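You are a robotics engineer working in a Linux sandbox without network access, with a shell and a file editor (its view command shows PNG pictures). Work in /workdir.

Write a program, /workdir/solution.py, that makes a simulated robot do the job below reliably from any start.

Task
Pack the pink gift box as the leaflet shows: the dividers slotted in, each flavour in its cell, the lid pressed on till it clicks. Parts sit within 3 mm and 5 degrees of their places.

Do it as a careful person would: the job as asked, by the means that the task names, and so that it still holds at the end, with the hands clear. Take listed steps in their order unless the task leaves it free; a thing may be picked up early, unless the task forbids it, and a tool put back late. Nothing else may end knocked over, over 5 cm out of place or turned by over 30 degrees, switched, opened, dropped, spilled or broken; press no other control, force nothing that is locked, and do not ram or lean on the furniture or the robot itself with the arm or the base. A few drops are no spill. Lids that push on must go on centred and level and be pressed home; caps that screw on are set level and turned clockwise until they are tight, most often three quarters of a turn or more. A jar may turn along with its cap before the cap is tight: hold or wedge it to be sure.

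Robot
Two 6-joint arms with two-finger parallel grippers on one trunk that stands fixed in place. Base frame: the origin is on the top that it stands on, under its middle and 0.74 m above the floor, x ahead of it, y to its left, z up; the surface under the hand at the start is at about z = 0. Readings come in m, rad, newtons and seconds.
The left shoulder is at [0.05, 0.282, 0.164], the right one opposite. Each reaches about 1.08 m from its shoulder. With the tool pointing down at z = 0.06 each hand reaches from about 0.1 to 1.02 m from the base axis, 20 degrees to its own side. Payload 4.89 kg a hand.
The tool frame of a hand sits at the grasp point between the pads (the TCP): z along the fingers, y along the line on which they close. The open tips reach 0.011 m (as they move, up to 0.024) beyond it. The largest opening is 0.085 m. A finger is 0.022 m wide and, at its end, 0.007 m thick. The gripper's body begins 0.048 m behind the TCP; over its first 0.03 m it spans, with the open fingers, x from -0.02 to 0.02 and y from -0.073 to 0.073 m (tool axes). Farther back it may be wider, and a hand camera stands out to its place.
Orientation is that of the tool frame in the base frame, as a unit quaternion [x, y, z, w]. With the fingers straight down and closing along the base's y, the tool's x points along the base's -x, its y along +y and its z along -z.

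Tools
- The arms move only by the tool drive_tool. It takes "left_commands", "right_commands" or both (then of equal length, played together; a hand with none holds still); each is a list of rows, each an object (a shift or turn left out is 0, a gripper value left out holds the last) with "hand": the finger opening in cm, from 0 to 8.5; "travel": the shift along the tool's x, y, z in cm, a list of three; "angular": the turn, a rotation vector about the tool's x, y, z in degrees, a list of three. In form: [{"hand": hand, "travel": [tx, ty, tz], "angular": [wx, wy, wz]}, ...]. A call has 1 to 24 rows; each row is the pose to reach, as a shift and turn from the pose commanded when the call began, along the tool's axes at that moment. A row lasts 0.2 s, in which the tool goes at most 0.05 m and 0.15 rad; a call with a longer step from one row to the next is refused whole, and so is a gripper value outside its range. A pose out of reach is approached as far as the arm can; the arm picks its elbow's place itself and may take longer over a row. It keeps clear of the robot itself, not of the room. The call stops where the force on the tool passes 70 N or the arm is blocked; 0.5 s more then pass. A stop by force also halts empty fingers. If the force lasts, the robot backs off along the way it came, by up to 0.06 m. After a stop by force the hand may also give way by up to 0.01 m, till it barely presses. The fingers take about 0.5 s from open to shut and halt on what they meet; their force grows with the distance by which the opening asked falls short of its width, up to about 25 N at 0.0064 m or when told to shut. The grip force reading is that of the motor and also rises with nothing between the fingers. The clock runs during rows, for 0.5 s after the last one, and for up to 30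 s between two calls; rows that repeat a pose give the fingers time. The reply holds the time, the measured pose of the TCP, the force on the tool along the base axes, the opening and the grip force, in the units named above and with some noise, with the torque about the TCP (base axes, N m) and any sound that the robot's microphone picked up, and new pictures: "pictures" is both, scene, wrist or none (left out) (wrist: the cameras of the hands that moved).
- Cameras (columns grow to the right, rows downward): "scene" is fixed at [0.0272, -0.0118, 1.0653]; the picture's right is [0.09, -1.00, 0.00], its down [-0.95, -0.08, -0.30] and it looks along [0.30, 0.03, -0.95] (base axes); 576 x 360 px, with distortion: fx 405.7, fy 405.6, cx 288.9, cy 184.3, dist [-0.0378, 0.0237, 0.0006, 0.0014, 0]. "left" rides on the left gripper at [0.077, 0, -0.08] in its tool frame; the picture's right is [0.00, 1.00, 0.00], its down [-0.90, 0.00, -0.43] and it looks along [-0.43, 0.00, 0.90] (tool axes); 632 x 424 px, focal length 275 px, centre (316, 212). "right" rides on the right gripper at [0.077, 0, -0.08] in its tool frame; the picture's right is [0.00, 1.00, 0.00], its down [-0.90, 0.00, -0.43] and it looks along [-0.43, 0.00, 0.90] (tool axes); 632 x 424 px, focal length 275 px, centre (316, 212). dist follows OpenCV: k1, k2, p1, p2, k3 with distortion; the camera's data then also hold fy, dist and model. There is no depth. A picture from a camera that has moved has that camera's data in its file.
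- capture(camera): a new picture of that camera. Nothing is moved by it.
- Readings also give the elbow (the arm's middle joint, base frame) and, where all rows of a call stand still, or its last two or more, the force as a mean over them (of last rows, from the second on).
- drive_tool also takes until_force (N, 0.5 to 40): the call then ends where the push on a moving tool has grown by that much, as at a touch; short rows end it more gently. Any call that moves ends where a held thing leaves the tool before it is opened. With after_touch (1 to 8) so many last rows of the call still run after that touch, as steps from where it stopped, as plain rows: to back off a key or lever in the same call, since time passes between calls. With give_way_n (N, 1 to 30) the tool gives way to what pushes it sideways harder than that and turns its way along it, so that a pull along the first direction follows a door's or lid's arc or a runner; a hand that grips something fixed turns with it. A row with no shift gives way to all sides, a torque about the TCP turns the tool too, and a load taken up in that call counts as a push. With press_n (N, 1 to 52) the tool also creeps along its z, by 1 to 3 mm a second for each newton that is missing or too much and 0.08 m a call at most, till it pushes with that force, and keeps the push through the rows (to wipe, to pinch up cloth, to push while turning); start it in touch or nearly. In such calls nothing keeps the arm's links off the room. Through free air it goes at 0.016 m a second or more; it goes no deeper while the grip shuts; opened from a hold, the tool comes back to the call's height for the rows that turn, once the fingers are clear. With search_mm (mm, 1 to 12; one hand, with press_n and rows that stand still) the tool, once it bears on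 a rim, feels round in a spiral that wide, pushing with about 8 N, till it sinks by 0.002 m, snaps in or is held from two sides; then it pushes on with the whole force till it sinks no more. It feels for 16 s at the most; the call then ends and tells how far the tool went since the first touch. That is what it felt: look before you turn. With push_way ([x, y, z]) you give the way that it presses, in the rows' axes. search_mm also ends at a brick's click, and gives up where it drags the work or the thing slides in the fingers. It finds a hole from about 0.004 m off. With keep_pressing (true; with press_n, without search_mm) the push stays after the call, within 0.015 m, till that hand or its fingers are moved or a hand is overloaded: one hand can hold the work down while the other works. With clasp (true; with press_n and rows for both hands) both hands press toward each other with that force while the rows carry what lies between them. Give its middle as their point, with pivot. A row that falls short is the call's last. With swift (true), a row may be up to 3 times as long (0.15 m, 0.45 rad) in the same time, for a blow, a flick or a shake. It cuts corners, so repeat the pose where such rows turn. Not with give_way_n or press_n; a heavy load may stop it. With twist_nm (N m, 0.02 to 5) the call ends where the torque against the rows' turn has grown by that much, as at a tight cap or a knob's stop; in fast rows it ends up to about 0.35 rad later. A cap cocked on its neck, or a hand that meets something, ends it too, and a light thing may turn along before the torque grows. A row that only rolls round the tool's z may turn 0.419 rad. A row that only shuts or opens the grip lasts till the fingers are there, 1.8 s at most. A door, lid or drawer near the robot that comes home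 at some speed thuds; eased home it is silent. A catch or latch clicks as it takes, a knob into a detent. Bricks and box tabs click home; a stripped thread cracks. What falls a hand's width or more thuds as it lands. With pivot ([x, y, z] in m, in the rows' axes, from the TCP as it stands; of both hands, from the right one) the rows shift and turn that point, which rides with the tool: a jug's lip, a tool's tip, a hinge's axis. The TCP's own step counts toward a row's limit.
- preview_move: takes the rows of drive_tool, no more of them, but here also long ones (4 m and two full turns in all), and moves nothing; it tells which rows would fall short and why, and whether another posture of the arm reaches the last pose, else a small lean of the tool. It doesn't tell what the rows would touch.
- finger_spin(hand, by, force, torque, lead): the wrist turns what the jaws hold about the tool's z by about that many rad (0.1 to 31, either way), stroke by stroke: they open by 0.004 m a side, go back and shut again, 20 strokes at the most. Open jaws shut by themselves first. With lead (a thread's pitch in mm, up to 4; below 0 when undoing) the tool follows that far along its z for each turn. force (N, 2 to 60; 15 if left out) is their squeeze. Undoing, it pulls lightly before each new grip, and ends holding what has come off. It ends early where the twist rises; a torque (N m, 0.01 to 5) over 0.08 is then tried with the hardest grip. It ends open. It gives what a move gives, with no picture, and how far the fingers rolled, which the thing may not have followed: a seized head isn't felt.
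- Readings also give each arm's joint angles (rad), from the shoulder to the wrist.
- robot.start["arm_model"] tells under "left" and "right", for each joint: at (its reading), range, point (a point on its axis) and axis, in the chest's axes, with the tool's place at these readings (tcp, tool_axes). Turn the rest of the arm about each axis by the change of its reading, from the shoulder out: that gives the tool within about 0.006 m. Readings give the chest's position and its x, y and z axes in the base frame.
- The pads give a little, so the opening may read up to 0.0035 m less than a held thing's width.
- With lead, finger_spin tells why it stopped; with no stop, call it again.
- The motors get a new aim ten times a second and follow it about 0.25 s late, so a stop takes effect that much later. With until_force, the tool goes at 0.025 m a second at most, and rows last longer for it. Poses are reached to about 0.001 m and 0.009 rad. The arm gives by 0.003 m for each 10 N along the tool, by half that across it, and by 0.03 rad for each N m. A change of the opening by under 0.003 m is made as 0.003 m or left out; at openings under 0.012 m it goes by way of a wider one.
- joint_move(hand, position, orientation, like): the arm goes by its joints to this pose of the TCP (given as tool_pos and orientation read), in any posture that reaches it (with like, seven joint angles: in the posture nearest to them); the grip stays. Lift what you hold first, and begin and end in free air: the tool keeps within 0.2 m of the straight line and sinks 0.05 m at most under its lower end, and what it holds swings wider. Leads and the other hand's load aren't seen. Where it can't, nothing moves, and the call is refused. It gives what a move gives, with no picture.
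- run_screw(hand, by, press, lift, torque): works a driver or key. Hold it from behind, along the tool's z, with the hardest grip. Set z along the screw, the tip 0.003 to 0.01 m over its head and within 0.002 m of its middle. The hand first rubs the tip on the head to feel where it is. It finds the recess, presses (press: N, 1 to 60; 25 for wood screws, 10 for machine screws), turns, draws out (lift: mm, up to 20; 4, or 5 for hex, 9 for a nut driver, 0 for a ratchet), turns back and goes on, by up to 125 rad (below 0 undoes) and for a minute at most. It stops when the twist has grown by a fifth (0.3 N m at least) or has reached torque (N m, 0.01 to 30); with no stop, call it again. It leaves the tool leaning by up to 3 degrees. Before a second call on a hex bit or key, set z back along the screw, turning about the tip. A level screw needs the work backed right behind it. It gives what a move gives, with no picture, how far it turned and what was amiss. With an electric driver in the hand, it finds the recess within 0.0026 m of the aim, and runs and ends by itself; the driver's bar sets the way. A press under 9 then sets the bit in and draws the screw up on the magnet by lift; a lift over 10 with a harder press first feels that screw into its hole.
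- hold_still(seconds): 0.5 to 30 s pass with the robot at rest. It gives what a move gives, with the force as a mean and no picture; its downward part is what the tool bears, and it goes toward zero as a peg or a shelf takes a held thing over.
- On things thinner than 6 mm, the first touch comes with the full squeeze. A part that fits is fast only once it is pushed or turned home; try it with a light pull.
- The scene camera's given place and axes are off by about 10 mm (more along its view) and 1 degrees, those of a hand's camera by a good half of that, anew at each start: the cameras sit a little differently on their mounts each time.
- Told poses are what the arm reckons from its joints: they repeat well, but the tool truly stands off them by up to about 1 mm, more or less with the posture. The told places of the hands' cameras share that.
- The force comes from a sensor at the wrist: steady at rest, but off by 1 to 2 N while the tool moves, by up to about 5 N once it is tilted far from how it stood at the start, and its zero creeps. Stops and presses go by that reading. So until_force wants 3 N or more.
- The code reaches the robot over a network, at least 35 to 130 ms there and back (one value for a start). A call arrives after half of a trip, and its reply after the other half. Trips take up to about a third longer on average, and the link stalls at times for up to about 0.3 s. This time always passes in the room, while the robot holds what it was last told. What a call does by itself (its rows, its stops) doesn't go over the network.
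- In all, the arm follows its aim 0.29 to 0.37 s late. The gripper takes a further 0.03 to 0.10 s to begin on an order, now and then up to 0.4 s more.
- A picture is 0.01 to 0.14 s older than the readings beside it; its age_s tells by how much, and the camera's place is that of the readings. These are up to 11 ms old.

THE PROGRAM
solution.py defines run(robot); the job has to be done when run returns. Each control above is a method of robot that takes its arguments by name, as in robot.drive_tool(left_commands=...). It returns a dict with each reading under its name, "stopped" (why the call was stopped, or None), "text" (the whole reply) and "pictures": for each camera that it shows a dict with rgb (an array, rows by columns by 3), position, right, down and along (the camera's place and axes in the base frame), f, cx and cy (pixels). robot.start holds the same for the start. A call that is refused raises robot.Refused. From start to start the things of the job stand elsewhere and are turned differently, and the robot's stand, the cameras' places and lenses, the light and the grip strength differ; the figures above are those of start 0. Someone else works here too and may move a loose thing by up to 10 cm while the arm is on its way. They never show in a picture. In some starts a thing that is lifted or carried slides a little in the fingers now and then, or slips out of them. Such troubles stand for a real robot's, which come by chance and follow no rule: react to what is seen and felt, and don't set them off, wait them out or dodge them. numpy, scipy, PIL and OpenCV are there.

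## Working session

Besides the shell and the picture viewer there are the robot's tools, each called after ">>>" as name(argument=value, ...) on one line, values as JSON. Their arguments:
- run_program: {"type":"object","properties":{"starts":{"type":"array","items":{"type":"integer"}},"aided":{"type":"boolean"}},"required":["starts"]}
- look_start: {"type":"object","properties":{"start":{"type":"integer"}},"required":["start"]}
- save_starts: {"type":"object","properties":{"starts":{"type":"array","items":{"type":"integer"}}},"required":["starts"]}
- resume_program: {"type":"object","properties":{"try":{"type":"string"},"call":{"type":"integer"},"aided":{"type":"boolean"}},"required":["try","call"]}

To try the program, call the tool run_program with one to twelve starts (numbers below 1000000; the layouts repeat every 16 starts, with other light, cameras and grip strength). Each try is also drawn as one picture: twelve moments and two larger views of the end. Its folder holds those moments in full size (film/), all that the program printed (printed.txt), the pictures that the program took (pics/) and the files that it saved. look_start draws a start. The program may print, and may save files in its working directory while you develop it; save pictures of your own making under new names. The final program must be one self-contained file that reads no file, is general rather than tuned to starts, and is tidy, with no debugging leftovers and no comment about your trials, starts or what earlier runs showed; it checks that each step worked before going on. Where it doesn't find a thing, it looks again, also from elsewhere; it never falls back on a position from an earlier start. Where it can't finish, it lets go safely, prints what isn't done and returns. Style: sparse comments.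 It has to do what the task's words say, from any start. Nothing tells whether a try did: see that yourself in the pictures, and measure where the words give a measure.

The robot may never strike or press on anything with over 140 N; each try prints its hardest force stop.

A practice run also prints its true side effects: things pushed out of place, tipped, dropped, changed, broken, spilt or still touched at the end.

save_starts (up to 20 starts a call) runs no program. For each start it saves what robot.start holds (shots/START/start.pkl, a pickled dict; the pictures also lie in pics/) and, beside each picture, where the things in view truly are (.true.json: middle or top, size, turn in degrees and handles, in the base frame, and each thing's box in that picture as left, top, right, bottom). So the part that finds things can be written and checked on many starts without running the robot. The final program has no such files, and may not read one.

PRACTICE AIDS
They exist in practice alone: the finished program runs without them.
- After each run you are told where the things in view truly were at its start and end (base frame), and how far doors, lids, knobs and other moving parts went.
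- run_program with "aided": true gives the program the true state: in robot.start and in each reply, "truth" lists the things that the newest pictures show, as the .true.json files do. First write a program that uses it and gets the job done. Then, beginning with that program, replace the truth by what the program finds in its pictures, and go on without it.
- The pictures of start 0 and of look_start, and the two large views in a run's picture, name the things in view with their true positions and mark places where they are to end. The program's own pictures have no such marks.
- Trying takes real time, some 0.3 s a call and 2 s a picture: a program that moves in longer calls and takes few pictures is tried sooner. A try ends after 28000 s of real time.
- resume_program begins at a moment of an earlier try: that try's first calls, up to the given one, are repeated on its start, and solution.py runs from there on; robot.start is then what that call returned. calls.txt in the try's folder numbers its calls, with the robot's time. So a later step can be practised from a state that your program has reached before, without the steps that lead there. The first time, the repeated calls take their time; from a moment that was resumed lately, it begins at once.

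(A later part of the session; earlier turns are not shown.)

>>> run_program(starts=[76,77,78,79,80,81,82,83,84,85,86,87])

```text
start 76: the program ran to its end; ended at 840 s after 559 calls; force stops 0; side effects: none; picture: runs/032_start76/film.png
truly, at the start (base frame, m): pink gift box middle [0.316, 0.074, 0.023], turned 90.0 degrees; short teal divider middle [0.11, 0.039, 0.02], turned 175.0 degrees; long white divider middle [0.076, -0.167, 0.02], turned -37.0 degrees; long white divider middle [0.218, 0.08, 0.02], turned -81.0 degrees; pandan filled cracker middle [0.216, 0.338, 0.039], turned -75.0 degrees; vanilla filled cracker middle [0.272, 0.353, 0.039], turned -75.0 degrees; chocolate filled cracker middle [0.16, 0.323, 0.039], turned -75.0 degrees; pandan filled cracker middle [0.241, 0.245, 0.039], turned -75.0 degrees; vanilla filled cracker middle [0.297, 0.26, 0.039], turned -75.0 degrees; chocolate filled cracker middle [0.185, 0.23, 0.039], turned -75.0 degrees; clear gift box lid middle [0.491, -0.295, 0.032], turned 162.0 degrees; gift box leaflet middle [0.539, 0.061, 0.133], turned -90.0 degrees; cracker rack middle [0.228, 0.291, 0.012], turned -75.0 degrees
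truly, at the end (base frame, m): pink gift box middle [0.316, 0.075, 0.023], turned 90.0 degrees; short teal divider middle [0.316, 0.074, 0.024], turned 180.0 degrees; long white divider middle [0.298, 0.075, 0.024], turned -90.0 degrees; long white divider middle [0.335, 0.074, 0.024], turned -90.0 degrees; pandan filled cracker middle [0.28, 0.114, 0.035], turned -90.0 degrees; vanilla filled cracker middle [0.354, 0.113, 0.035], turned -90.0 degrees; chocolate filled cracker middle [0.317, 0.11, 0.035], turned -90.0 degrees; pandan filled cracker middle [0.316, 0.036, 0.035], turned -90.0 degrees; vanilla filled cracker middle [0.28, 0.036, 0.035], turned -90.0 degrees; chocolate filled cracker middle [0.354, 0.037, 0.035], turned -90.0 degrees; clear gift box lid middle [0.491, -0.295, 0.032], turned 162.0 degrees; snack box tuck flap middle [0.329, -0.69, 0.248], turned to 0.0 degrees (shut 90.0, open 0.0); snack box lid middle [0.329, -0.69, 0.143], turned to 0.0 degrees (shut 90.0, open 0.0); snack box left lid wing middle [0.329, -0.565, 0.146], turned to 0.0 degrees (shut 90.0, open 0.0); snack box right lid wing middle [0.329, -0.815, 0.146], turned to 0.0 degrees (shut 90.0, open 0.0); snack box back wall middle [0.329, -0.69, 0.036], turned to 90.0 degrees (shut 90.0, open 0.0)
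truly, parts that move: snack box lid turns from 90 (shut) to 0 (open) degrees: 0 at the start, 0 to 0 on the way, 0 at the end; snack box left lid wing turns from 90 (shut) to 0 (open) degrees: 0 at the start, 0 to 0 on the way, 0 at the end; snack box back wall turns from 90 (shut) to 0 (open) degrees: 90 at the start, 90 to 90 on the way, 90 at the end; snack box left wall top turns from 90 (shut) to 0 (open) degrees: 90 at the start, 90 to 90 on the way, 90 at the end; snack box left inner wall turns from 90 (shut) to 0 (open) degrees: 90 at the start, 90 to 90 on the way, 90 at the end; snack box tuck flap turns from 90 (shut) to 0 (open) degrees: 0 at the start, 0 to 0 on the way, 0 at the end; snack box right lid wing turns from 90 (shut) to 0 (open) degrees: 0 at the start, 0 to 0 on the way, 0 at the end
pandan: it slipped out of the fingers
pandan: it slipped out of the fingers
lid: it was not found within reach
lid: it was not found within reach
lid: it was not found within reach
lid: it was not found within reach
lid: it was not found within reach
lid: it was not found within reach
lid: it was not found within reach
lid: it was not found within reach
lid: it was not found within reach
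lid: it was not found within reach
lid: it was not found within reach
lid: it was not found within reach
Stopped, as the lid part could not be packed. Not packed: lid.

start 77: the program ran to its end; ended at 671 s after 468 calls; force stops 0; side effects: none; picture: runs/032_start77/film.png
truly, at the start (base frame, m): pink gift box middle [0.136, -0.061, 0.023], turned -95.0 degrees; short teal divider middle [0.157, -0.269, 0.025], turned 25.0 degrees; long white divider middle [0.369, -0.135, 0.02], turned 156.0 degrees; long white divider middle [0.386, -0.021, 0.02], turned -130.0 degrees; pandan filled cracker middle [0.268, 0.208, 0.039], turned -97.0 degrees; vanilla filled cracker middle [0.326, 0.201, 0.039], turned -97.0 degrees; chocolate filled cracker middle [0.211, 0.215, 0.039], turned -97.0 degrees; pandan filled cracker middle [0.257, 0.113, 0.039], turned -97.0 degrees; vanilla filled cracker middle [0.314, 0.106, 0.039], turned -97.0 degrees; chocolate filled cracker middle [0.199, 0.12, 0.039], turned -97.0 degrees; clear gift box lid middle [0.425, -0.277, 0.032], turned -98.0 degrees; gift box leaflet middle [0.615, -0.103, 0.133], turned -89.0 degrees; cracker rack middle [0.262, 0.161, 0.012], turned -97.0 degrees; drink middle [0.395, -0.515, 0.02], turned -90.0 degrees
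truly, at the end (base frame, m): pink gift box middle [0.137, -0.062, 0.023], turned -94.0 degrees; short teal divider middle [0.137, -0.062, 0.024], turned -4.0 degrees; long white divider middle [0.155, -0.063, 0.024], turned -94.0 degrees; long white divider middle [0.118, -0.061, 0.024], turned -94.0 degrees; pandan filled cracker middle [0.133, -0.1, 0.035], turned -94.0 degrees; vanilla filled cracker middle [0.176, -0.026, 0.035], turned -94.0 degrees; chocolate filled cracker middle [0.139, -0.024, 0.035], turned -94.0 degrees; pandan filled cracker middle [0.102, -0.021, 0.035], turned -94.0 degrees; vanilla filled cracker middle [0.097, -0.097, 0.035], turned -94.0 degrees; chocolate filled cracker middle [0.17, -0.102, 0.035], turned -94.0 degrees; clear gift box lid middle [0.137, -0.062, 0.066], turned -94.0 degrees; snack box tuck flap middle [0.379, -0.79, 0.248], turned to 0.0 degrees (shut 90.0, open 0.0); snack box left lid wing middle [0.379, -0.665, 0.146], turned to 0.0 degrees (shut 90.0, open 0.0); snack box lid middle [0.379, -0.79, 0.143], turned to 0.0 degrees (shut 90.0, open 0.0); snack box right lid wing middle [0.379, -0.915, 0.146], turned to 0.0 degrees (shut 90.0, open 0.0); snack box left wall top middle [0.305, -0.686, 0.071], turned to 90.0 degrees (shut 90.0, open 0.0)
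truly, parts that move: snack box left outer wall turns from 90 (shut) to 0 (open) degrees: 89.6 at the start, 89.6 to 89.6 on the way, 89.6 at the end; snack box left lid wing turns from 90 (shut) to 0 (open) degrees: 0 at the start, 0 to 0 on the way, 0 at the end; snack box tuck flap turns from 90 (shut) to 0 (open) degrees: 0 at the start, 0 to 0 on the way, 0 at the end; snack box lid turns from 90 (shut) to 0 (open) degrees: 0 at the start, 0 to 0 on the way, 0 at the end; snack box right lid wing turns from 90 (shut) to 0 (open) degrees: 0 at the start, 0 to 0 on the way, 0 at the end; snack box left wall top turns from 90 (shut) to 0 (open) degrees: 90 at the start, 90 to 90 on the way, 90 at the end

start 78: the program ran to its end; ended at 686 s after 459 calls; force stops 0; side effects: none; picture: runs/032_start78/film.png
truly, at the start (base frame, m): pink gift box middle [0.341, -0.042, 0.023], turned -163.0 degrees; short teal divider middle [0.194, -0.078, 0.02], turned 82.0 degrees; long white divider middle [0.129, -0.143, 0.02], turned 75.0 degrees; long white divider middle [0.284, -0.195, 0.027], turned -31.0 degrees; pandan filled cracker middle [0.285, 0.29, 0.039], turned -82.0 degrees; vanilla filled cracker middle [0.343, 0.297, 0.039], turned -82.0 degrees; chocolate filled cracker middle [0.228, 0.282, 0.039], turned -82.0 degrees; pandan filled cracker middle [0.298, 0.195, 0.039], turned -82.0 degrees; vanilla filled cracker middle [0.355, 0.202, 0.039], turned -82.0 degrees; chocolate filled cracker middle [0.24, 0.187, 0.039], turned -82.0 degrees; clear gift box lid middle [0.445, -0.253, 0.032], turned -95.0 degrees; gift box leaflet middle [0.624, -0.02, 0.133], turned -90.0 degrees; divider rack middle [0.278, -0.285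, 0.01], turned -90.0 degrees
truly, at the end (base frame, m): pink gift box middle [0.343, -0.042, 0.023], turned -163.0 degrees; short teal divider middle [0.343, -0.042, 0.024], turned 107.0 degrees; long white divider middle [0.337, -0.024, 0.024], turned 17.0 degrees; long white divider middle [0.348, -0.06, 0.024], turned 17.0 degrees; pandan filled cracker middle [0.369, 0.005, 0.035], turned -163.0 degrees; vanilla filled cracker middle [0.294, -0.018, 0.035], turned -163.0 degrees; chocolate filled cracker middle [0.38, -0.031, 0.035], turned -162.0 degrees; pandan filled cracker middle [0.306, -0.053, 0.035], turned -163.0 degrees; vanilla filled cracker middle [0.391, -0.066, 0.035], turned -163.0 degrees; chocolate filled cracker middle [0.317, -0.088, 0.035], turned -162.0 degrees; clear gift box lid middle [0.343, -0.042, 0.066], turned 17.0 degrees; snack box tuck flap middle [0.379, -0.74, 0.248], turned to 0.0 degrees (shut 90.0, open 0.0); snack box left lid wing middle [0.379, -0.615, 0.146], turned to 0.0 degrees (shut 90.0, open 0.0); snack box lid middle [0.379, -0.74, 0.143], turned to 0.0 degrees (shut 90.0, open 0.0); snack box left wall top middle [0.305, -0.636, 0.071], turned to 90.0 degrees (shut 90.0, open 0.0); snack box back wall middle [0.379, -0.74, 0.036], turned to 90.0 degrees (shut 90.0, open 0.0)
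truly, parts that move: snack box tuck flap turns from 90 (shut) to 0 (open) degrees: 0 at the start, 0 to 0 on the way, 0 at the end; snack box lid turns from 90 (shut) to 0 (open) degrees: 0 at the start, 0 to 0 on the way, 0 at the end; snack box right inner wall turns from 90 (shut) to 0 (open) degrees: 90 at the start, 90 to 90 on the way, 90 at the end; snack box front wall turns from 90 (shut) to 0 (open) degrees: 90 at the start, 90 to 90 on the way, 90 at the end; snack box left lid wing turns from 90 (shut) to 0 (open) degrees: 0 at the start, 0 to 0 on the way, 0 at the end; snack box left wall top turns from 90 (shut) to 0 (open) degrees: 90 at the start, 90 to 90 on the way, 90 at the end; snack box back wall turns from 90 (shut) to 0 (open) degrees: 90 at the start, 90 to 90 on the way, 90 at the end

start 79: the program ran to its end; ended at 722 s after 508 calls; force stops 0; side effects: none; picture: runs/032_start79/film.png
truly, at the start (base frame, m): pink gift box middle [0.281, 0.006, 0.023], turned 83.0 degrees; short teal divider middle [0.141, -0.057, 0.02], turned 4.0 degrees; long white divider middle [0.075, -0.236, 0.02], turned -61.0 degrees; long white divider middle [0.279, -0.211, 0.028], turned -88.0 degrees; pandan filled cracker middle [0.303, 0.278, 0.039], turned -55.0 degrees; vanilla filled cracker middle [0.351, 0.311, 0.039], turned -55.0 degrees; chocolate filled cracker middle [0.255, 0.245, 0.039], turned -55.0 degrees; pandan filled cracker middle [0.358, 0.199, 0.039], turned -55.0 degrees; vanilla filled cracker middle [0.405, 0.232, 0.039], turned -55.0 degrees; chocolate filled cracker middle [0.31, 0.166, 0.039], turned -55.0 degrees; clear gift box lid middle [0.393, -0.189, 0.032], turned -93.0 degrees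; gift box leaflet middle [0.574, 0.03, 0.133], turned -90.0 degrees; cracker rack middle [0.33, 0.239, 0.012], turned -55.0 degrees; divider rack middle [0.239, -0.212, 0.01], turned -88.0 degrees
truly, at the end (base frame, m): pink gift box middle [0.282, 0.007, 0.023], turned 83.0 degrees; short teal divider middle [0.282, 0.007, 0.024], turned -7.0 degrees; long white divider middle [0.3, 0.005, 0.024], turned 83.0 degrees; long white divider middle [0.264, 0.009, 0.024], turned -97.0 degrees; pandan filled cracker middle [0.278, -0.031, 0.035], turned -97.0 degrees; vanilla filled cracker middle [0.324, 0.041, 0.035], turned -97.0 degrees; chocolate filled cracker middle [0.314, -0.036, 0.035], turned -97.0 degrees; pandan filled cracker middle [0.25, 0.049, 0.035], turned -97.0 degrees; vanilla filled cracker middle [0.241, -0.028, 0.035], turned -97.0 degrees; chocolate filled cracker middle [0.287, 0.045, 0.035], turned -97.0 degrees; clear gift box lid middle [0.282, 0.007, 0.066], turned -97.0 degrees; snack box tuck flap middle [0.329, -0.69, 0.248], turned to 0.0 degrees (shut 90.0, open 0.0); snack box lid middle [0.329, -0.69, 0.143], turned to 0.0 degrees (shut 90.0, open 0.0); snack box left lid wing middle [0.329, -0.565, 0.146], turned to 0.0 degrees (shut 90.0, open 0.0); snack box right lid wing middle [0.329, -0.815, 0.146], turned to 0.0 degrees (shut 90.0, open 0.0); snack box back wall middle [0.329, -0.69, 0.036], turned to 90.0 degrees (shut 90.0, open 0.0)
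truly, parts that move: snack box left wall top turns from 90 (shut) to 0 (open) degrees: 90 at the start, 90 to 90 on the way, 90 at the end; snack box left outer wall turns from 90 (shut) to 0 (open) degrees: 89.6 at the start, 89.6 to 89.6 on the way, 89.6 at the end; snack box left lid wing turns from 90 (shut) to 0 (open) degrees: 0 at the start, 0 to 0 on the way, 0 at the end; snack box tuck flap turns from 90 (shut) to 0 (open) degrees: 0 at the start, 0 to 0 on the way, 0 at the end; snack box lid turns from 90 (shut) to 0 (open) degrees: 0 at the start, 0 to 0 on the way, 0 at the end; snack box right lid wing turns from 90 (shut) to 0 (open) degrees: 0 at the start, 0 to 0 on the way, 0 at the end; snack box back wall turns from 90 (shut) to 0 (open) degrees: 90 at the start, 90 to 90 on the way, 90 at the end
white: it slipped out of the fingers

start 80: the program ran to its end; ended at 632 s after 450 calls; force stops 0; side effects: none; picture: runs/032_start80/film.png
truly, at the start (base frame, m): pink gift box middle [0.387, 0.015, 0.023], turned -106.0 degrees; short teal divider middle [0.17, -0.327, 0.02], turned 115.0 degrees; long white divider middle [0.275, -0.245, 0.028], turned -90.0 degrees; long white divider middle [0.144, -0.017, 0.02], turned -38.0 degrees; pandan filled cracker middle [0.295, 0.279, 0.039], turned -84.0 degrees; vanilla filled cracker middle [0.352, 0.285, 0.039], turned -84.0 degrees; chocolate filled cracker middle [0.237, 0.274, 0.039], turned -84.0 degrees; pandan filled cracker middle [0.304, 0.184, 0.039], turned -84.0 degrees; vanilla filled cracker middle [0.362, 0.189, 0.039], turned -84.0 degrees; chocolate filled cracker middle [0.246, 0.178, 0.039], turned -84.0 degrees; clear gift box lid middle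 [0.459, -0.288, 0.032], turned 65.0 degrees; gift box leaflet middle [0.61, 0.053, 0.133], turned -91.0 degrees; cracker rack middle [0.299, 0.231, 0.012], turned -84.0 degrees; divider rack middle [0.275, -0.245, 0.01], turned -90.0 degrees; drink middle [0.395, -0.465, 0.02], turned -90.0 degrees
truly, at the end (base frame, m): pink gift box middle [0.388, 0.014, 0.023], turned -107.0 degrees; short teal divider middle [0.388, 0.014, 0.024], turned 163.0 degrees; long white divider middle [0.406, 0.009, 0.024], turned -107.0 degrees; long white divider middle [0.371, 0.02, 0.024], turned 73.0 degrees; pandan filled cracker middle [0.363, 0.062, 0.035], turned -106.0 degrees; vanilla filled cracker middle [0.435, 0.041, 0.035], turned -107.0 degrees; chocolate filled cracker middle [0.413, -0.033, 0.035], turned -107.0 degrees; pandan filled cracker middle [0.377, -0.022, 0.035], turned -106.0 degrees; vanilla filled cracker middle [0.341, -0.012, 0.035], turned -106.0 degrees; chocolate filled cracker middle [0.398, 0.051, 0.035], turned -107.0 degrees; clear gift box lid middle [0.388, 0.014, 0.066], turned 73.0 degrees; snack box tuck flap middle [0.379, -0.74, 0.248], turned to 0.0 degrees (shut 90.0, open 0.0); snack box left lid wing middle [0.379, -0.615, 0.146], turned to 0.0 degrees (shut 90.0, open 0.0); snack box lid middle [0.379, -0.74, 0.143], turned to 0.0 degrees (shut 90.0, open 0.0); snack box left wall top middle [0.305, -0.636, 0.071], turned to 90.0 degrees (shut 90.0, open 0.0); snack box left outer wall middle [0.305, -0.634, 0.036], turned to 89.6 degrees (shut 90.0, open 0.0)
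truly, parts that move: snack box left lid wing turns from 90 (shut) to 0 (open) degrees: 0 at the start, 0 to 0 on the way, 0 at the end; snack box lid turns from 90 (shut) to 0 (open) degrees: 0 at the start, 0 to 0 on the way, 0 at the end; snack box left wall top turns from 90 (shut) to 0 (open) degrees: 90 at the start, 90 to 90 on the way, 90 at the end; snack box back wall turns from 90 (shut) to 0 (open) degrees: 90 at the start, 90 to 90 on the way, 90 at the end; snack box left outer wall turns from 90 (shut) to 0 (open) degrees: 89.6 at the start, 89.6 to 89.6 on the way, 89.6 at the end; snack box tuck flap turns from 90 (shut) to 0 (open) degrees: 0 at the start, 0 to 0 on the way, 0 at the end

start 81: the program ran to its end; ended at 744 s after 504 calls; force stops 0; side effects: none; picture: runs/032_start81/film.png
truly, at the start (base frame, m): pink gift box middle [0.358, 0.017, 0.023], turned 128.0 degrees; short teal divider middle [0.149, -0.32, 0.005], turned -1.0 degrees; long white divider middle [0.161, 0.113, 0.02], turned -131.0 degrees; long white divider middle [0.252, -0.196, 0.028], turned -84.0 degrees; pandan filled cracker middle [0.348, 0.293, 0.039], turned -97.0 degrees; vanilla filled cracker middle [0.405, 0.285, 0.039], turned -97.0 degrees; chocolate filled cracker middle [0.29, 0.3, 0.039], turned -97.0 degrees; pandan filled cracker middle [0.336, 0.197, 0.039], turned -97.0 degrees; vanilla filled cracker middle [0.393, 0.19, 0.039], turned -97.0 degrees; chocolate filled cracker middle [0.278, 0.205, 0.039], turned -97.0 degrees; clear gift box lid middle [0.402, -0.205, 0.032], turned -99.0 degrees; gift box leaflet middle [0.617, 0.014, 0.133], turned -89.0 degrees; cracker rack middle [0.342, 0.245, 0.012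], turned -97.0 degrees; drink middle [0.395, -0.415, 0.02], turned -90.0 degrees; divider rack middle [0.212, -0.2, 0.01], turned -84.0 degrees
truly, at the end (base frame, m): pink gift box middle [0.357, 0.018, 0.023], turned 129.0 degrees; short teal divider middle [0.357, 0.018, 0.024], turned 39.0 degrees; long white divider middle [0.343, 0.006, 0.024], turned -52.0 degrees; pandan filled cracker middle [0.381, -0.012, 0.035], turned -51.0 degrees; vanilla filled cracker middle [0.362, 0.07, 0.035], turned -51.0 degrees; chocolate filled cracker middle [0.333, 0.048, 0.035], turned -52.0 degrees; pandan filled cracker middle [0.305, 0.025, 0.035], turned -52.0 degrees; vanilla filled cracker middle [0.352, -0.035, 0.035], turned -51.0 degrees; chocolate filled cracker middle [0.409, 0.011, 0.035], turned -51.0 degrees; clear gift box lid middle [0.357, 0.018, 0.066], turned -51.0 degrees; snack box tuck flap middle [0.379, -0.69, 0.248], turned to 0.0 degrees (shut 90.0, open 0.0); snack box left lid wing middle [0.379, -0.565, 0.146], turned to 0.0 degrees (shut 90.0, open 0.0); snack box left wall top middle [0.305, -0.586, 0.071], turned to 90.0 degrees (shut 90.0, open 0.0); snack box right wall top middle [0.305, -0.794, 0.071], turned to 90.0 degrees (shut 90.0, open 0.0); snack box left inner wall middle [0.305, -0.589, 0.037], turned to 90.0 degrees (shut 90.0, open 0.0); snack box left outer wall middle [0.305, -0.584, 0.036], turned to 89.6 degrees (shut 90.0, open 0.0)
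truly, parts that move: snack box tuck flap turns from 90 (shut) to 0 (open) degrees: 0 at the start, 0 to 0 on the way, 0 at the end; snack box left lid wing turns from 90 (shut) to 0 (open) degrees: 0 at the start, 0 to 0 on the way, 0 at the end; snack box left outer wall turns from 90 (shut) to 0 (open) degrees: 89.6 at the start, 89.6 to 89.6 on the way, 89.6 at the end; snack box left wall top turns from 90 (shut) to 0 (open) degrees: 90 at the start, 90 to 90 on the way, 90 at the end; snack box right wall top turns from 90 (shut) to 0 (open) degrees: 90 at the start, 90 to 90 on the way, 90 at the end; snack box left inner wall turns from 90 (shut) to 0 (open) degrees: 90 at the start, 90 to 90 on the way, 90 at the end

start 82: the program ran to its end; ended at 606 s after 423 calls; force stops 0; side effects: none; picture: runs/032_start82/film.png
truly, at the start (base frame, m): pink gift box middle [0.265, -0.103, 0.023], turned 69.0 degrees; long white divider middle [0.419, -0.198, 0.02], turned -64.0 degrees; long white divider middle [0.297, -0.33, 0.028], turned -95.0 degrees; pandan filled cracker middle [0.392, 0.161, 0.039], turned -98.0 degrees; vanilla filled cracker middle [0.45, 0.153, 0.039], turned -98.0 degrees; chocolate filled cracker middle [0.335, 0.168, 0.039], turned -98.0 degrees; pandan filled cracker middle [0.38, 0.065, 0.039], turned -98.0 degrees; vanilla filled cracker middle [0.437, 0.058, 0.039], turned -98.0 degrees; chocolate filled cracker middle [0.322, 0.073, 0.039], turned -98.0 degrees; clear gift box lid middle [0.495, -0.411, 0.032], turned 16.0 degrees; gift box leaflet middle [0.619, -0.098, 0.133], turned -89.0 degrees; cracker rack middle [0.386, 0.113, 0.012], turned -98.0 degrees; drink middle [0.395,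 -0.565, 0.02], turned -90.0 degrees; snack box left lid wing middle [0.379, -0.715, 0.146], turned to 0.0 degrees (shut 90.0, open 0.0)
truly, at the end (base frame, m): pink gift box middle [0.265, -0.102, 0.023], turned 69.0 degrees; short teal divider middle [0.265, -0.102, 0.024], turned 159.0 degrees; long white divider middle [0.247, -0.095, 0.024], turned -111.0 degrees; long white divider middle [0.282, -0.109, 0.024], turned -111.0 degrees; chocolate filled cracker middle [0.279, -0.068, 0.035], turned -111.0 degrees; pandan filled cracker middle [0.251, -0.137, 0.035], turned -111.0 degrees; vanilla filled cracker middle [0.313, -0.079, 0.035], turned -111.0 degrees; chocolate filled cracker middle [0.286, -0.15, 0.035], turned -111.0 degrees; snack box tuck flap middle [0.379, -0.84, 0.248], turned to 0.0 degrees (shut 90.0, open 0.0); snack box left lid wing middle [0.379, -0.715, 0.146], turned to 0.0 degrees (shut 90.0, open 0.0); snack box lid middle [0.379, -0.84, 0.143], turned to 0.0 degrees (shut 90.0, open 0.0); snack box left wall top middle [0.305, -0.736, 0.071], turned to 90.0 degrees (shut 90.0, open 0.0); snack box left outer wall middle [0.305, -0.734, 0.036], turned to 89.6 degrees (shut 90.0, open 0.0); snack box left inner wall middle [0.305, -0.739, 0.037], turned to 90.0 degrees (shut 90.0, open 0.0); drink middle [0.395, -0.565, 0.02], turned -90.0 degrees; pasty middle [0.347, -0.644, 0.011], turned -82.0 degrees
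truly, parts that move: snack box left lid wing turns from 90 (shut) to 0 (open) degrees: 0 at the start, 0 to 0 on the way, 0 at the end; snack box tuck flap turns from 90 (shut) to 0 (open) degrees: 0 at the start, 0 to 0 on the way, 0 at the end; snack box lid turns from 90 (shut) to 0 (open) degrees: 0 at the start, 0 to 0 on the way, 0 at the end; snack box left wall top turns from 90 (shut) to 0 (open) degrees: 90 at the start, 90 to 90 on the way, 90 at the end; snack box left inner wall turns from 90 (shut) to 0 (open) degrees: 90 at the start, 90 to 90 on the way, 90 at the end; snack box left outer wall turns from 90 (shut) to 0 (open) degrees: 89.6 at the start, 89.6 to 89.6 on the way, 89.6 at the end

start 83: the program ran to its end; ended at 693 s after 476 calls; force stops 0; side effects: none; picture: runs/032_start83/film.png
truly, at the start (base frame, m): pink gift box middle [0.282, 0.069, 0.023], turned 5.0 degrees; short teal divider middle [0.364, -0.072, 0.02], turned 151.0 degrees; long white divider middle [0.095, 0.086, 0.02], turned -75.0 degrees; long white divider middle [0.043, -0.18, 0.02], turned -58.0 degrees; pandan filled cracker middle [0.295, 0.311, 0.039], turned -94.0 degrees; vanilla filled cracker middle [0.352, 0.306, 0.039], turned -94.0 degrees; chocolate filled cracker middle [0.237, 0.315, 0.039], turned -94.0 degrees; pandan filled cracker middle [0.288, 0.215, 0.039], turned -94.0 degrees; vanilla filled cracker middle [0.346, 0.211, 0.039], turned -94.0 degrees; chocolate filled cracker middle [0.23, 0.219, 0.039], turned -94.0 degrees; clear gift box lid middle [0.452, -0.279, 0.032], turned -169.0 degrees; gift box leaflet middle [0.574, 0.03, 0.133], turned -90.0 degrees; cracker rack middle [0.291, 0.263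, 0.012], turned -94.0 degrees
truly, at the end (base frame, m): pink gift box middle [0.284, 0.068, 0.023], turned 4.0 degrees; short teal divider middle [0.284, 0.068, 0.024], turned 94.0 degrees; long white divider middle [0.285, 0.049, 0.024], turned 4.0 degrees; long white divider middle [0.282, 0.086, 0.024], turned 4.0 degrees; pandan filled cracker middle [0.32, 0.108, 0.035], turned -176.0 degrees; vanilla filled cracker middle [0.244, 0.102, 0.035], turned -176.0 degrees; chocolate filled cracker middle [0.249, 0.027, 0.035], turned -176.0 degrees; pandan filled cracker middle [0.245, 0.065, 0.035], turned -176.0 degrees; vanilla filled cracker middle [0.325, 0.034, 0.035], turned -176.0 degrees; chocolate filled cracker middle [0.321, 0.07, 0.035], turned -176.0 degrees; clear gift box lid middle [0.284, 0.068, 0.066], turned -176.0 degrees; snack box tuck flap middle [0.329, -0.69, 0.248], turned to 0.0 degrees (shut 90.0, open 0.0); snack box lid middle [0.329, -0.69, 0.143], turned to 0.0 degrees (shut 90.0, open 0.0); snack box left lid wing middle [0.329, -0.565, 0.146], turned to 0.0 degrees (shut 90.0, open 0.0); snack box right lid wing middle [0.329, -0.814, 0.146], turned to 0.0 degrees (shut 90.0, open 0.0); snack box back wall middle [0.329, -0.69, 0.036], turned to 90.0 degrees (shut 90.0, open 0.0)
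truly, parts that move: snack box left outer wall turns from 90 (shut) to 0 (open) degrees: 89.6 at the start, 89.6 to 89.6 on the way, 89.6 at the end; snack box right inner wall turns from 90 (shut) to 0 (open) degrees: 90 at the start, 90 to 90 on the way, 90 at the end; snack box left lid wing turns from 90 (shut) to 0 (open) degrees: 0 at the start, 0 to 0 on the way, 0 at the end; snack box tuck flap turns from 90 (shut) to 0 (open) degrees: 0 at the start, 0 to 0 on the way, 0 at the end; snack box lid turns from 90 (shut) to 0 (open) degrees: 0 at the start, 0 to 0 on the way, 0 at the end; snack box right lid wing turns from 90 (shut) to 0 (open) degrees: 0 at the start, 0 to 0 on the way, 0 at the end; snack box back wall turns from 90 (shut) to 0 (open) degrees: 90 at the start, 90 to 90 on the way, 90 at the end

start 84: the program ran to its end; ended at 709 s after 488 calls; force stops 0; side effects: none; picture: runs/032_start84/film.png
truly, at the start (base frame, m): pink gift box middle [0.179, -0.05, 0.023], turned 180.0 degrees; short teal divider middle [0.449, 0.003, 0.02], turned -42.0 degrees; long white divider middle [0.069, -0.229, 0.02], turned 112.0 degrees; pandan filled cracker middle [0.278, 0.228, 0.039], turned -56.0 degrees; vanilla filled cracker middle [0.326, 0.261, 0.039], turned -56.0 degrees; chocolate filled cracker middle [0.23, 0.196, 0.039], turned -56.0 degrees; pandan filled cracker middle [0.332, 0.149, 0.039], turned -56.0 degrees; vanilla filled cracker middle [0.38, 0.182, 0.039], turned -56.0 degrees; chocolate filled cracker middle [0.284, 0.116, 0.039], turned -56.0 degrees; clear gift box lid middle [0.419, -0.321, 0.032], turned 88.0 degrees; gift box leaflet middle [0.608, -0.091, 0.133], turned -90.0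 degrees; divider rack middle [0.275, -0.295, 0.01], turned -90.0 degrees; drink middle [0.395, -0.515, 0.02], turned -90.0 degrees; cracker rack middle [0.305, 0.189, 0.012], turned -56.0 degrees
truly, at the end (base frame, m): pink gift box middle [0.181, -0.049, 0.023], turned 179.0 degrees; short teal divider middle [0.181, -0.049, 0.024], turned -91.0 degrees; long white divider middle [0.181, -0.031, 0.024], turned -1.0 degrees; long white divider middle [0.18, -0.068, 0.024], turned -1.0 degrees; pandan filled cracker middle [0.219, -0.05, 0.035], turned 179.0 degrees; vanilla filled cracker middle [0.142, -0.012, 0.035], turned 179.0 degrees; chocolate filled cracker middle [0.142, -0.049, 0.035], turned 179.0 degrees; pandan filled cracker middle [0.141, -0.085, 0.035], turned 179.0 degrees; vanilla filled cracker middle [0.218, -0.087, 0.035], turned 179.0 degrees; chocolate filled cracker middle [0.22, -0.013, 0.035], turned 179.0 degrees; clear gift box lid middle [0.181, -0.049, 0.066], turned -1.0 degrees; snack box tuck flap middle [0.379, -0.79, 0.248], turned to 0.0 degrees (shut 90.0, open 0.0); snack box left lid wing middle [0.379, -0.665, 0.146], turned to 0.0 degrees (shut 90.0, open 0.0); snack box lid middle [0.379, -0.79, 0.143], turned to 0.0 degrees (shut 90.0, open 0.0); snack box right lid wing middle [0.379, -0.915, 0.146], turned to 0.0 degrees (shut 90.0, open 0.0); snack box left wall top middle [0.305, -0.686, 0.071], turned to 90.0 degrees (shut 90.0, open 0.0)
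truly, parts that move: snack box tuck flap turns from 90 (shut) to 0 (open) degrees: 0 at the start, 0 to 0 on the way, 0 at the end; snack box left lid wing turns from 90 (shut) to 0 (open) degrees: 0 at the start, 0 to 0 on the way, 0 at the end; snack box lid turns from 90 (shut) to 0 (open) degrees: 0 at the start, 0 to 0 on the way, 0 at the end; snack box right lid wing turns from 90 (shut) to 0 (open) degrees: 0 at the start, 0 to 0 on the way, 0 at the end; snack box left wall top turns from 90 (shut) to 0 (open) degrees: 90 at the start, 90 to 90 on the way, 90 at the end; snack box left inner wall turns from 90 (shut) to 0 (open) degrees: 90 at the start, 90 to 90 on the way, 90 at the end

start 85: the program ran to its end; ended at 597 s after 435 calls; force stops 0; side effects: none; picture: runs/032_start85/film.png
truly, at the start (base frame, m): pink gift box middle [0.41, 0.016, 0.023], turned 117.0 degrees; short teal divider middle [0.182, 0.037, 0.02], turned 27.0 degrees; long white divider middle [0.286, -0.235, 0.028], turned -95.0 degrees; long white divider middle [0.098, -0.095, 0.02], turned 103.0 degrees; pandan filled cracker middle [0.217, 0.284, 0.039], turned -97.0 degrees; vanilla filled cracker middle [0.274, 0.277, 0.039], turned -97.0 degrees; chocolate filled cracker middle [0.159, 0.291, 0.039], turned -97.0 degrees; pandan filled cracker middle [0.205, 0.189, 0.039], turned -97.0 degrees; vanilla filled cracker middle [0.263, 0.182, 0.039], turned -97.0 degrees; chocolate filled cracker middle [0.148, 0.196, 0.039], turned -97.0 degrees; clear gift box lid middle [0.436, -0.219, 0.032], turned -92.0 degrees; gift box leaflet middle [0.616, 0.068, 0.133], turned -90.0 degrees; divider rack middle [0.286, -0.235, 0.01],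 turned -95.0 degrees; cracker rack middle [0.211, 0.236, 0.012], turned -97.0 degrees; drink middle [0.395, -0.415, 0.02], turned -90.0 degrees; snack box left lid wing middle [0.379, -0.565, 0.146], turned to 0.0 degrees (shut 90.0, open 0.0)
truly, at the end (base frame, m): pink gift box middle [0.412, 0.017, 0.023], turned 117.0 degrees; short teal divider middle [0.412, 0.017, 0.024], turned 27.0 degrees; long white divider middle [0.429, 0.025, 0.024], turned -63.0 degrees; long white divider middle [0.396, 0.008, 0.024], turned 117.0 degrees; pandan filled cracker middle [0.43, -0.018, 0.035], turned -63.0 degrees; vanilla filled cracker middle [0.396, -0.034, 0.035], turned -63.0 degrees; chocolate filled cracker middle [0.395, 0.052, 0.035], turned -64.0 degrees; pandan filled cracker middle [0.361, 0.035, 0.035], turned -63.0 degrees; vanilla filled cracker middle [0.428, 0.068, 0.035], turned -63.0 degrees; chocolate filled cracker middle [0.462, -0.001, 0.035], turned -63.0 degrees; clear gift box lid middle [0.412, 0.017, 0.066], turned -63.0 degrees; snack box tuck flap middle [0.379, -0.69, 0.248], turned to 0.0 degrees (shut 90.0, open 0.0); snack box lid middle [0.379, -0.69, 0.143], turned to 0.0 degrees (shut 90.0, open 0.0); snack box left lid wing middle [0.379, -0.565, 0.146], turned to 0.0 degrees (shut 90.0, open 0.0); snack box left wall top middle [0.305, -0.586, 0.071], turned to 90.0 degrees (shut 90.0, open 0.0); snack box back wall middle [0.379, -0.69, 0.036], turned to 90.0 degrees (shut 90.0, open 0.0)
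truly, parts that move: snack box left lid wing turns from 90 (shut) to 0 (open) degrees: 0 at the start, 0 to 0 on the way, 0 at the end; snack box lid turns from 90 (shut) to 0 (open) degrees: 0 at the start, 0 to 0 on the way, 0 at the end; snack box left wall top turns from 90 (shut) to 0 (open) degrees: 90 at the start, 90 to 90 on the way, 90 at the end; snack box back wall turns from 90 (shut) to 0 (open) degrees: 90 at the start, 90 to 90 on the way, 90 at the end; snack box left outer wall turns from 90 (shut) to 0 (open) degrees: 89.6 at the start, 89.6 to 89.6 on the way, 89.6 at the end; snack box tuck flap turns from 90 (shut) to 0 (open) degrees: 0 at the start, 0 to 0 on the way, 0 at the end

start 86: the program ran to its end; ended at 694 s after 458 calls; force stops 0; side effects: none; picture: runs/032_start86/film.png
truly, at the start (base frame, m): pink gift box middle [0.339, -0.036, 0.023], turned -7.0 degrees; short teal divider middle [0.121, -0.053, 0.02], turned -112.0 degrees; long white divider middle [0.378, -0.165, 0.02], turned 164.0 degrees; long white divider middle [0.13, -0.187, 0.02], turned 39.0 degrees; pandan filled cracker middle [0.26, 0.22, 0.039], turned -73.0 degrees; vanilla filled cracker middle [0.316, 0.237, 0.039], turned -73.0 degrees; chocolate filled cracker middle [0.205, 0.203, 0.039], turned -73.0 degrees; pandan filled cracker middle [0.288, 0.128, 0.039], turned -73.0 degrees; vanilla filled cracker middle [0.344, 0.145, 0.039], turned -73.0 degrees; chocolate filled cracker middle [0.233, 0.112, 0.039], turned -73.0 degrees; clear gift box lid middle [0.499, -0.345, 0.032], turned 100.0 degrees; gift box leaflet middle [0.584, -0.021, 0.133], turned -94.0 degrees; divider rack middle [0.275, -0.295,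 0.01], turned -90.0 degrees; cracker rack middle [0.274, 0.174, 0.012], turned -73.0 degrees; drink middle [0.395, -0.515, 0.02], turned -90.0 degrees
truly, at the end (base frame, m): pink gift box middle [0.34, -0.038, 0.023], turned -7.0 degrees; short teal divider middle [0.34, -0.038, 0.024], turned -97.0 degrees; long white divider middle [0.337, -0.056, 0.024], turned 173.0 degrees; long white divider middle [0.342, -0.02, 0.024], turned -7.0 degrees; pandan filled cracker middle [0.298, -0.07, 0.035], turned 173.0 degrees; vanilla filled cracker middle [0.307, 0.004, 0.035], turned 173.0 degrees; chocolate filled cracker middle [0.382, -0.006, 0.035], turned 173.0 degrees; pandan filled cracker middle [0.377, -0.043, 0.035], turned 173.0 degrees; vanilla filled cracker middle [0.373, -0.079, 0.035], turned 173.0 degrees; chocolate filled cracker middle [0.302, -0.033, 0.035], turned 173.0 degrees; clear gift box lid middle [0.34, -0.038, 0.066], turned -7.0 degrees; snack box tuck flap middle [0.379, -0.79, 0.248], turned to 0.0 degrees (shut 90.0, open 0.0); snack box left lid wing middle [0.379, -0.665, 0.146], turned to 0.0 degrees (shut 90.0, open 0.0); snack box lid middle [0.379, -0.79, 0.143], turned to 0.0 degrees (shut 90.0, open 0.0); snack box right lid wing middle [0.379, -0.915, 0.146], turned to 0.0 degrees (shut 90.0, open 0.0); snack box left wall top middle [0.305, -0.686, 0.071], turned to 90.0 degrees (shut 90.0, open 0.0)
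truly, parts that move: snack box tuck flap turns from 90 (shut) to 0 (open) degrees: 0 at the start, 0 to 0 on the way, 0 at the end; snack box lid turns from 90 (shut) to 0 (open) degrees: 0 at the start, 0 to 0 on the way, 0 at the end; snack box right lid wing turns from 90 (shut) to 0 (open) degrees: 0 at the start, 0 to 0 on the way, 0 at the end; snack box left outer wall turns from 90 (shut) to 0 (open) degrees: 89.6 at the start, 89.6 to 89.6 on the way, 89.6 at the end; snack box left lid wing turns from 90 (shut) to 0 (open) degrees: 0 at the start, 0 to 0 on the way, 0 at the end; snack box left wall top turns from 90 (shut) to 0 (open) degrees: 90 at the start, 90 to 90 on the way, 90 at the end

start 87: the program ran to its end; ended at 687 s after 439 calls; force stops 0; side effects: none; picture: runs/032_start87/film.png
truly, at the start (base frame, m): pink gift box middle [0.202, -0.082, 0.023], turned -62.0 degrees; long white divider middle [0.389, -0.147, 0.02], turned -165.0 degrees; long white divider middle [0.334, -0.299, 0.028], turned -92.0 degrees; pandan filled cracker middle [0.286, 0.233, 0.039], turned -64.0 degrees; vanilla filled cracker middle [0.338, 0.259, 0.039], turned -64.0 degrees; chocolate filled cracker middle [0.234, 0.208, 0.039], turned -64.0 degrees; pandan filled cracker middle [0.329, 0.147, 0.039], turned -64.0 degrees; vanilla filled cracker middle [0.381, 0.173, 0.039], turned -64.0 degrees; chocolate filled cracker middle [0.277, 0.122, 0.039], turned -64.0 degrees; clear gift box lid middle [0.435, -0.295, 0.032], turned -90.0 degrees; gift box leaflet middle [0.61, -0.058, 0.133], turned -90.0 degrees; divider rack middle [0.294, -0.297, 0.01], turned -92.0 degrees; cracker rack middle [0.307, 0.19, 0.012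], turned -64.0 degrees
truly, at the end (base frame, m): pink gift box middle [0.204, -0.082, 0.023], turned -63.0 degrees; short teal divider middle [0.204, -0.082, 0.024], turned -153.0 degrees; long white divider middle [0.187, -0.091, 0.024], turned 117.0 degrees; long white divider middle [0.22, -0.073, 0.024], turned 117.0 degrees; pandan filled cracker middle [0.153, -0.066, 0.035], turned 118.0 degrees; vanilla filled cracker middle [0.219, -0.032, 0.035], turned -63.0 degrees; chocolate filled cracker middle [0.185, -0.048, 0.035], turned 118.0 degrees; pandan filled cracker middle [0.221, -0.116, 0.035], turned 117.0 degrees; vanilla filled cracker middle [0.188, -0.132, 0.035], turned 118.0 degrees; chocolate filled cracker middle [0.254, -0.1, 0.035], turned 117.0 degrees; clear gift box lid middle [0.204, -0.082, 0.066], turned 117.0 degrees; snack box tuck flap middle [0.379, -0.79, 0.248], turned to 0.0 degrees (shut 90.0, open 0.0); snack box left lid wing middle [0.379, -0.665, 0.146], turned to 0.0 degrees (shut 90.0, open 0.0); snack box lid middle [0.379, -0.79, 0.143], turned to 0.0 degrees (shut 90.0, open 0.0); snack box left wall top middle [0.305, -0.686, 0.071], turned to 90.0 degrees (shut 90.0, open 0.0); snack box left outer wall middle [0.305, -0.684, 0.036], turned to 89.6 degrees (shut 90.0, open 0.0)
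truly, parts that move: snack box left lid wing turns from 90 (shut) to 0 (open) degrees: 0 at the start, 0 to 0 on the way, 0 at the end; snack box lid turns from 90 (shut) to 0 (open) degrees: 0 at the start, 0 to 0 on the way, 0 at the end; snack box left wall top turns from 90 (shut) to 0 (open) degrees: 90 at the start, 90 to 90 on the way, 90 at the end; snack box left outer wall turns from 90 (shut) to 0 (open) degrees: 89.6 at the start, 89.6 to 89.6 on the way, 89.6 at the end; snack box back wall turns from 90 (shut) to 0 (open) degrees: 90 at the start, 90 to 90 on the way, 90 at the end; snack box tuck flap turns from 90 (shut) to 0 (open) degrees: 0 at the start, 0 to 0 on the way, 0 at the end
```

```bash
cd /workdir && python3 -c "
import cv2,glob,numpy as np
ims=[]
for s in (76,82):
    F=sorted(glob.glob(f'runs/032_start{s}/film/*.png')); print([f.split('/')[-1] for f in F])
    ims.append(np.hstack([cv2.imread(F[i]) for i in (0,-2,-1)]))
cv2.imwrite('/tmp/a.png',np.vstack(ims))
"; tail -60 runs/032_start76/calls.txt | awk '{printf "%s:%s:%s ", $1,$2,substr($4,1,4)}'; grep -E "leaflet|lid|plan lid" runs/0*_start{12,44,60}/out.txt | grep -v "   lid" | cut -c1-200 | head -40
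```

```text
['00_0s.png', '01_40s.png', '02_64s.png', '03_111s.png', '04_138s.png', '05_198s.png', '06_256s.png', '07_358s.png', '08_443s.png', '09_612s.png', '10_720s.png', '11_840s.png']
['00_0s.png', '01_26s.png', '02_57s.png', '03_92s.png', '04_118s.png', '05_148s.png', '06_196s.png', '07_244s.png', '08_306s.png', '09_380s.png', '10_497s.png', '11_606s.png']
500:753.3:capt 501:753.4:prev 502:758.6:driv 503:759.9:driv 504:760.0:capt 505:760.0:prev 506:763.0:driv 507:763.0:capt 508:763.1:prev 509:765.9:driv 510:765.9:capt 511:768.5:prev 512:773.3:driv 513:773.4:prev 514:775.9:driv 515:776.0:capt 516:776.0:prev 517:780.6:driv 518:780.6:capt 519:780.7:prev 520:784.9:driv 521:784.9:capt 522:788.4:prev 523:790.7:driv 524:790.8:capt 525:790.9:prev 526:794.8:driv 527:794.9:capt 528:795.0:prev 529:797.7:driv 530:797.8:capt 531:797.8:prev 532:801.6:driv 533:801.6:capt 534:807.1:driv 535:807.1:prev 536:808.9:driv 537:808.9:prev 538:809.0:capt 539:809.1:prev 540:810.5:driv 541:810.5:capt 542:810.7:prev 543:815.6:driv 544:818.0:driv 545:818.1:prev 546:820.4:driv 547:820.5:capt 548:820.5:prev 549:824.7:driv 550:824.8:capt 551:824.8:prev 552:826.8:driv 553:826.8:capt 554:826.9:prev 555:829.5:driv 556:829.5:capt 557:833.4:prev 558:838.3:driv 559:839.5:driv runs/006_start12/out.txt:right clear gift box lid [0.491, -0.295, 0.032] [0.082, 0.082] robot says True
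runs/018_start12/out.txt:Stopped, as the box was not found. Not packed: teal, white, white, pandan, pandan, vanilla, vanilla, chocolate, chocolate, lid.
runs/019_start12/out.txt:[0/7] [1/10] [2/13] [3/16] leaflet (array([0.44, 0.08, 0.  ]), 0.3605376109995713) (149, 106, 182)
runs/019_start12/out.txt:[8/34] [9/37] [10/40] [11/43] leaflet (array([ 0.44,  0.02, -0.  ]), 0.30758000920084744) (883, 643, 1172)
runs/019_start12/out.txt:noted lid [(0.98, [0.492, -0.294, 0.0], '')]
runs/019_start12/out.txt:[37/181] [38/184] [39/187] == lid
runs/019_start12/out.txt:plan lid right 2.65 0.006 0.0193 [ 491.59 -294.4     0.  ]
runs/019_start12/out.txt:noted lid [(1.0, [0.492, -0.295, 0.0], '')]
runs/020_start12/out.txt:[0/7] [1/10] [2/13] [3/16] leaflet (array([ 0.44, -0.01,  0.  ]), 0.18971362994958096) (129, 81, 167)
runs/020_start12/out.txt:[8/34] [9/37] [10/40] [11/43] leaflet (array([ 0.44,  0.03, -0.  ]), 0.30721245669469277) (827, 571, 1103)
runs/020_start12/out.txt:noted lid [(0.99, [0.492, -0.294, 0.0], '')]
runs/020_start12/out.txt:noted lid [(0.99, [0.492, -0.294, 0.0], '')]
runs/020_start12/out.txt:noted lid [(0.99, [0.492, -0.294, 0.0], '')]
runs/020_start12/out.txt:noted lid [(0.99, [0.492, -0.294, 0.0], '')]
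runs/020_start12/out.txt:[51/291] [52/294] [53/297] noted lid [(0.99, [0.492, -0.294, 0.0], '')]
runs/020_start12/out.txt:[62/353] [63/356] [64/359] noted lid [(0.99, [0.492, -0.294, 0.0], '')]
runs/020_start12/out.txt:[70/404] [71/407] [72/410] noted lid [(0.99, [0.492, -0.294, 0.0], ''), (0.26, [0.449, 0.058, 0.0], '')]
runs/020_start12/out.txt:[111/580] [112/583] [113/586] noted lid [(0.99, [0.492, -0.294, 0.0], '')]
runs/020_start12/out.txt:[168/799] [169/802] [170/805] noted lid [(1.0, [0.491, -0.294, 0.0], '')]
runs/020_start12/out.txt:[200/920] [201/923] [202/926] noted lid [(1.0, [0.491, -0.294, 0.0], ''), (0.25, [0.45, 0.061, 0.0], '')]
runs/020_start12/out.txt:[238/1070] [239/1073] [240/1076] noted lid [(1.0, [0.491, -0.294, 0.0], ''), (0.27, [0.451, 0.06, 0.0], '')]
runs/020_start12/out.txt:Stopped, as the pandan part could not be packed. Not packed: pandan, vanilla, vanilla, chocolate, chocolate, lid.
runs/021_start12/out.txt:[0/7] [1/10] [2/13] [3/16] leaflet (array([ 0.44, -0.01, -0.  ]), 0.22529510655491847) (132, 89, 183)
runs/021_start12/out.txt:[8/34] [9/37] [10/40] [11/43] leaflet (array([0.44, 0.03, 0.  ]), 0.3007753123649944) (843, 636, 1164)
runs/021_start12/out.txt:noted lid [(0.99, [0.492, -0.294, 0.0], '')]
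runs/021_start12/out.txt:noted lid [(0.99, [0.492, -0.294, 0.0], '')]
runs/021_start12/out.txt:[41/221] [42/224] [43/227] noted lid [(0.99, [0.492, -0.294, 0.0], '')]
runs/021_start12/out.txt:[52/282] [53/285] [54/288] noted lid [(0.99, [0.492, -0.294, 0.0], '')]
runs/021_start12/out.txt:[65/371] [66/374] [67/377] noted lid [(0.99, [0.492, -0.294, 0.0], '')]
runs/021_start12/out.txt:[76/432] [77/435] [78/438] noted lid [(0.99, [0.492, -0.294, 0.0], '')]
runs/021_start12/out.txt:[89/517] [90/520] [91/523] noted lid [(0.99, [0.492, -0.294, 0.0], '')]
runs/021_start12/out.txt:[100/579] [101/582] [102/585] noted lid [(0.99, [0.492, -0.294, 0.0], '')]
runs/021_start12/out.txt:Stopped, as the chocolate part could not be packed. Not packed: chocolate, lid.
runs/025_start60/out.txt:[0/7] [1/10] [2/13] [3/16] leaflet (array([ 0.44, -0.  ,  0.  ]), 0.2271394254907635) (109, 77, 149)
runs/025_start60/out.txt:[8/34] [9/37] [10/40] [11/43] leaflet (array([ 0.44,  0.03, -0.  ]), 0.30486956178160485) (632, 480, 952)
runs/025_start60/out.txt:noted lid [(0.9, [0.492, -0.296, 0.0], '')]
runs/025_start60/out.txt:noted lid [(0.98, [0.491, -0.295, 0.0], '')]
runs/025_start60/out.txt:== lid
runs/025_start60/out.txt:plan lid right 2.65 0.006 0.0333 [ 491.42 -295.45    0.  ]
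runs/025_start60/out.txt:seated lid 1.04 [ 2.68 -0.07 -0.04] [-0.08  0.01  0.14]grep: runs/0*_start44/out.txt: No such file or directory
```

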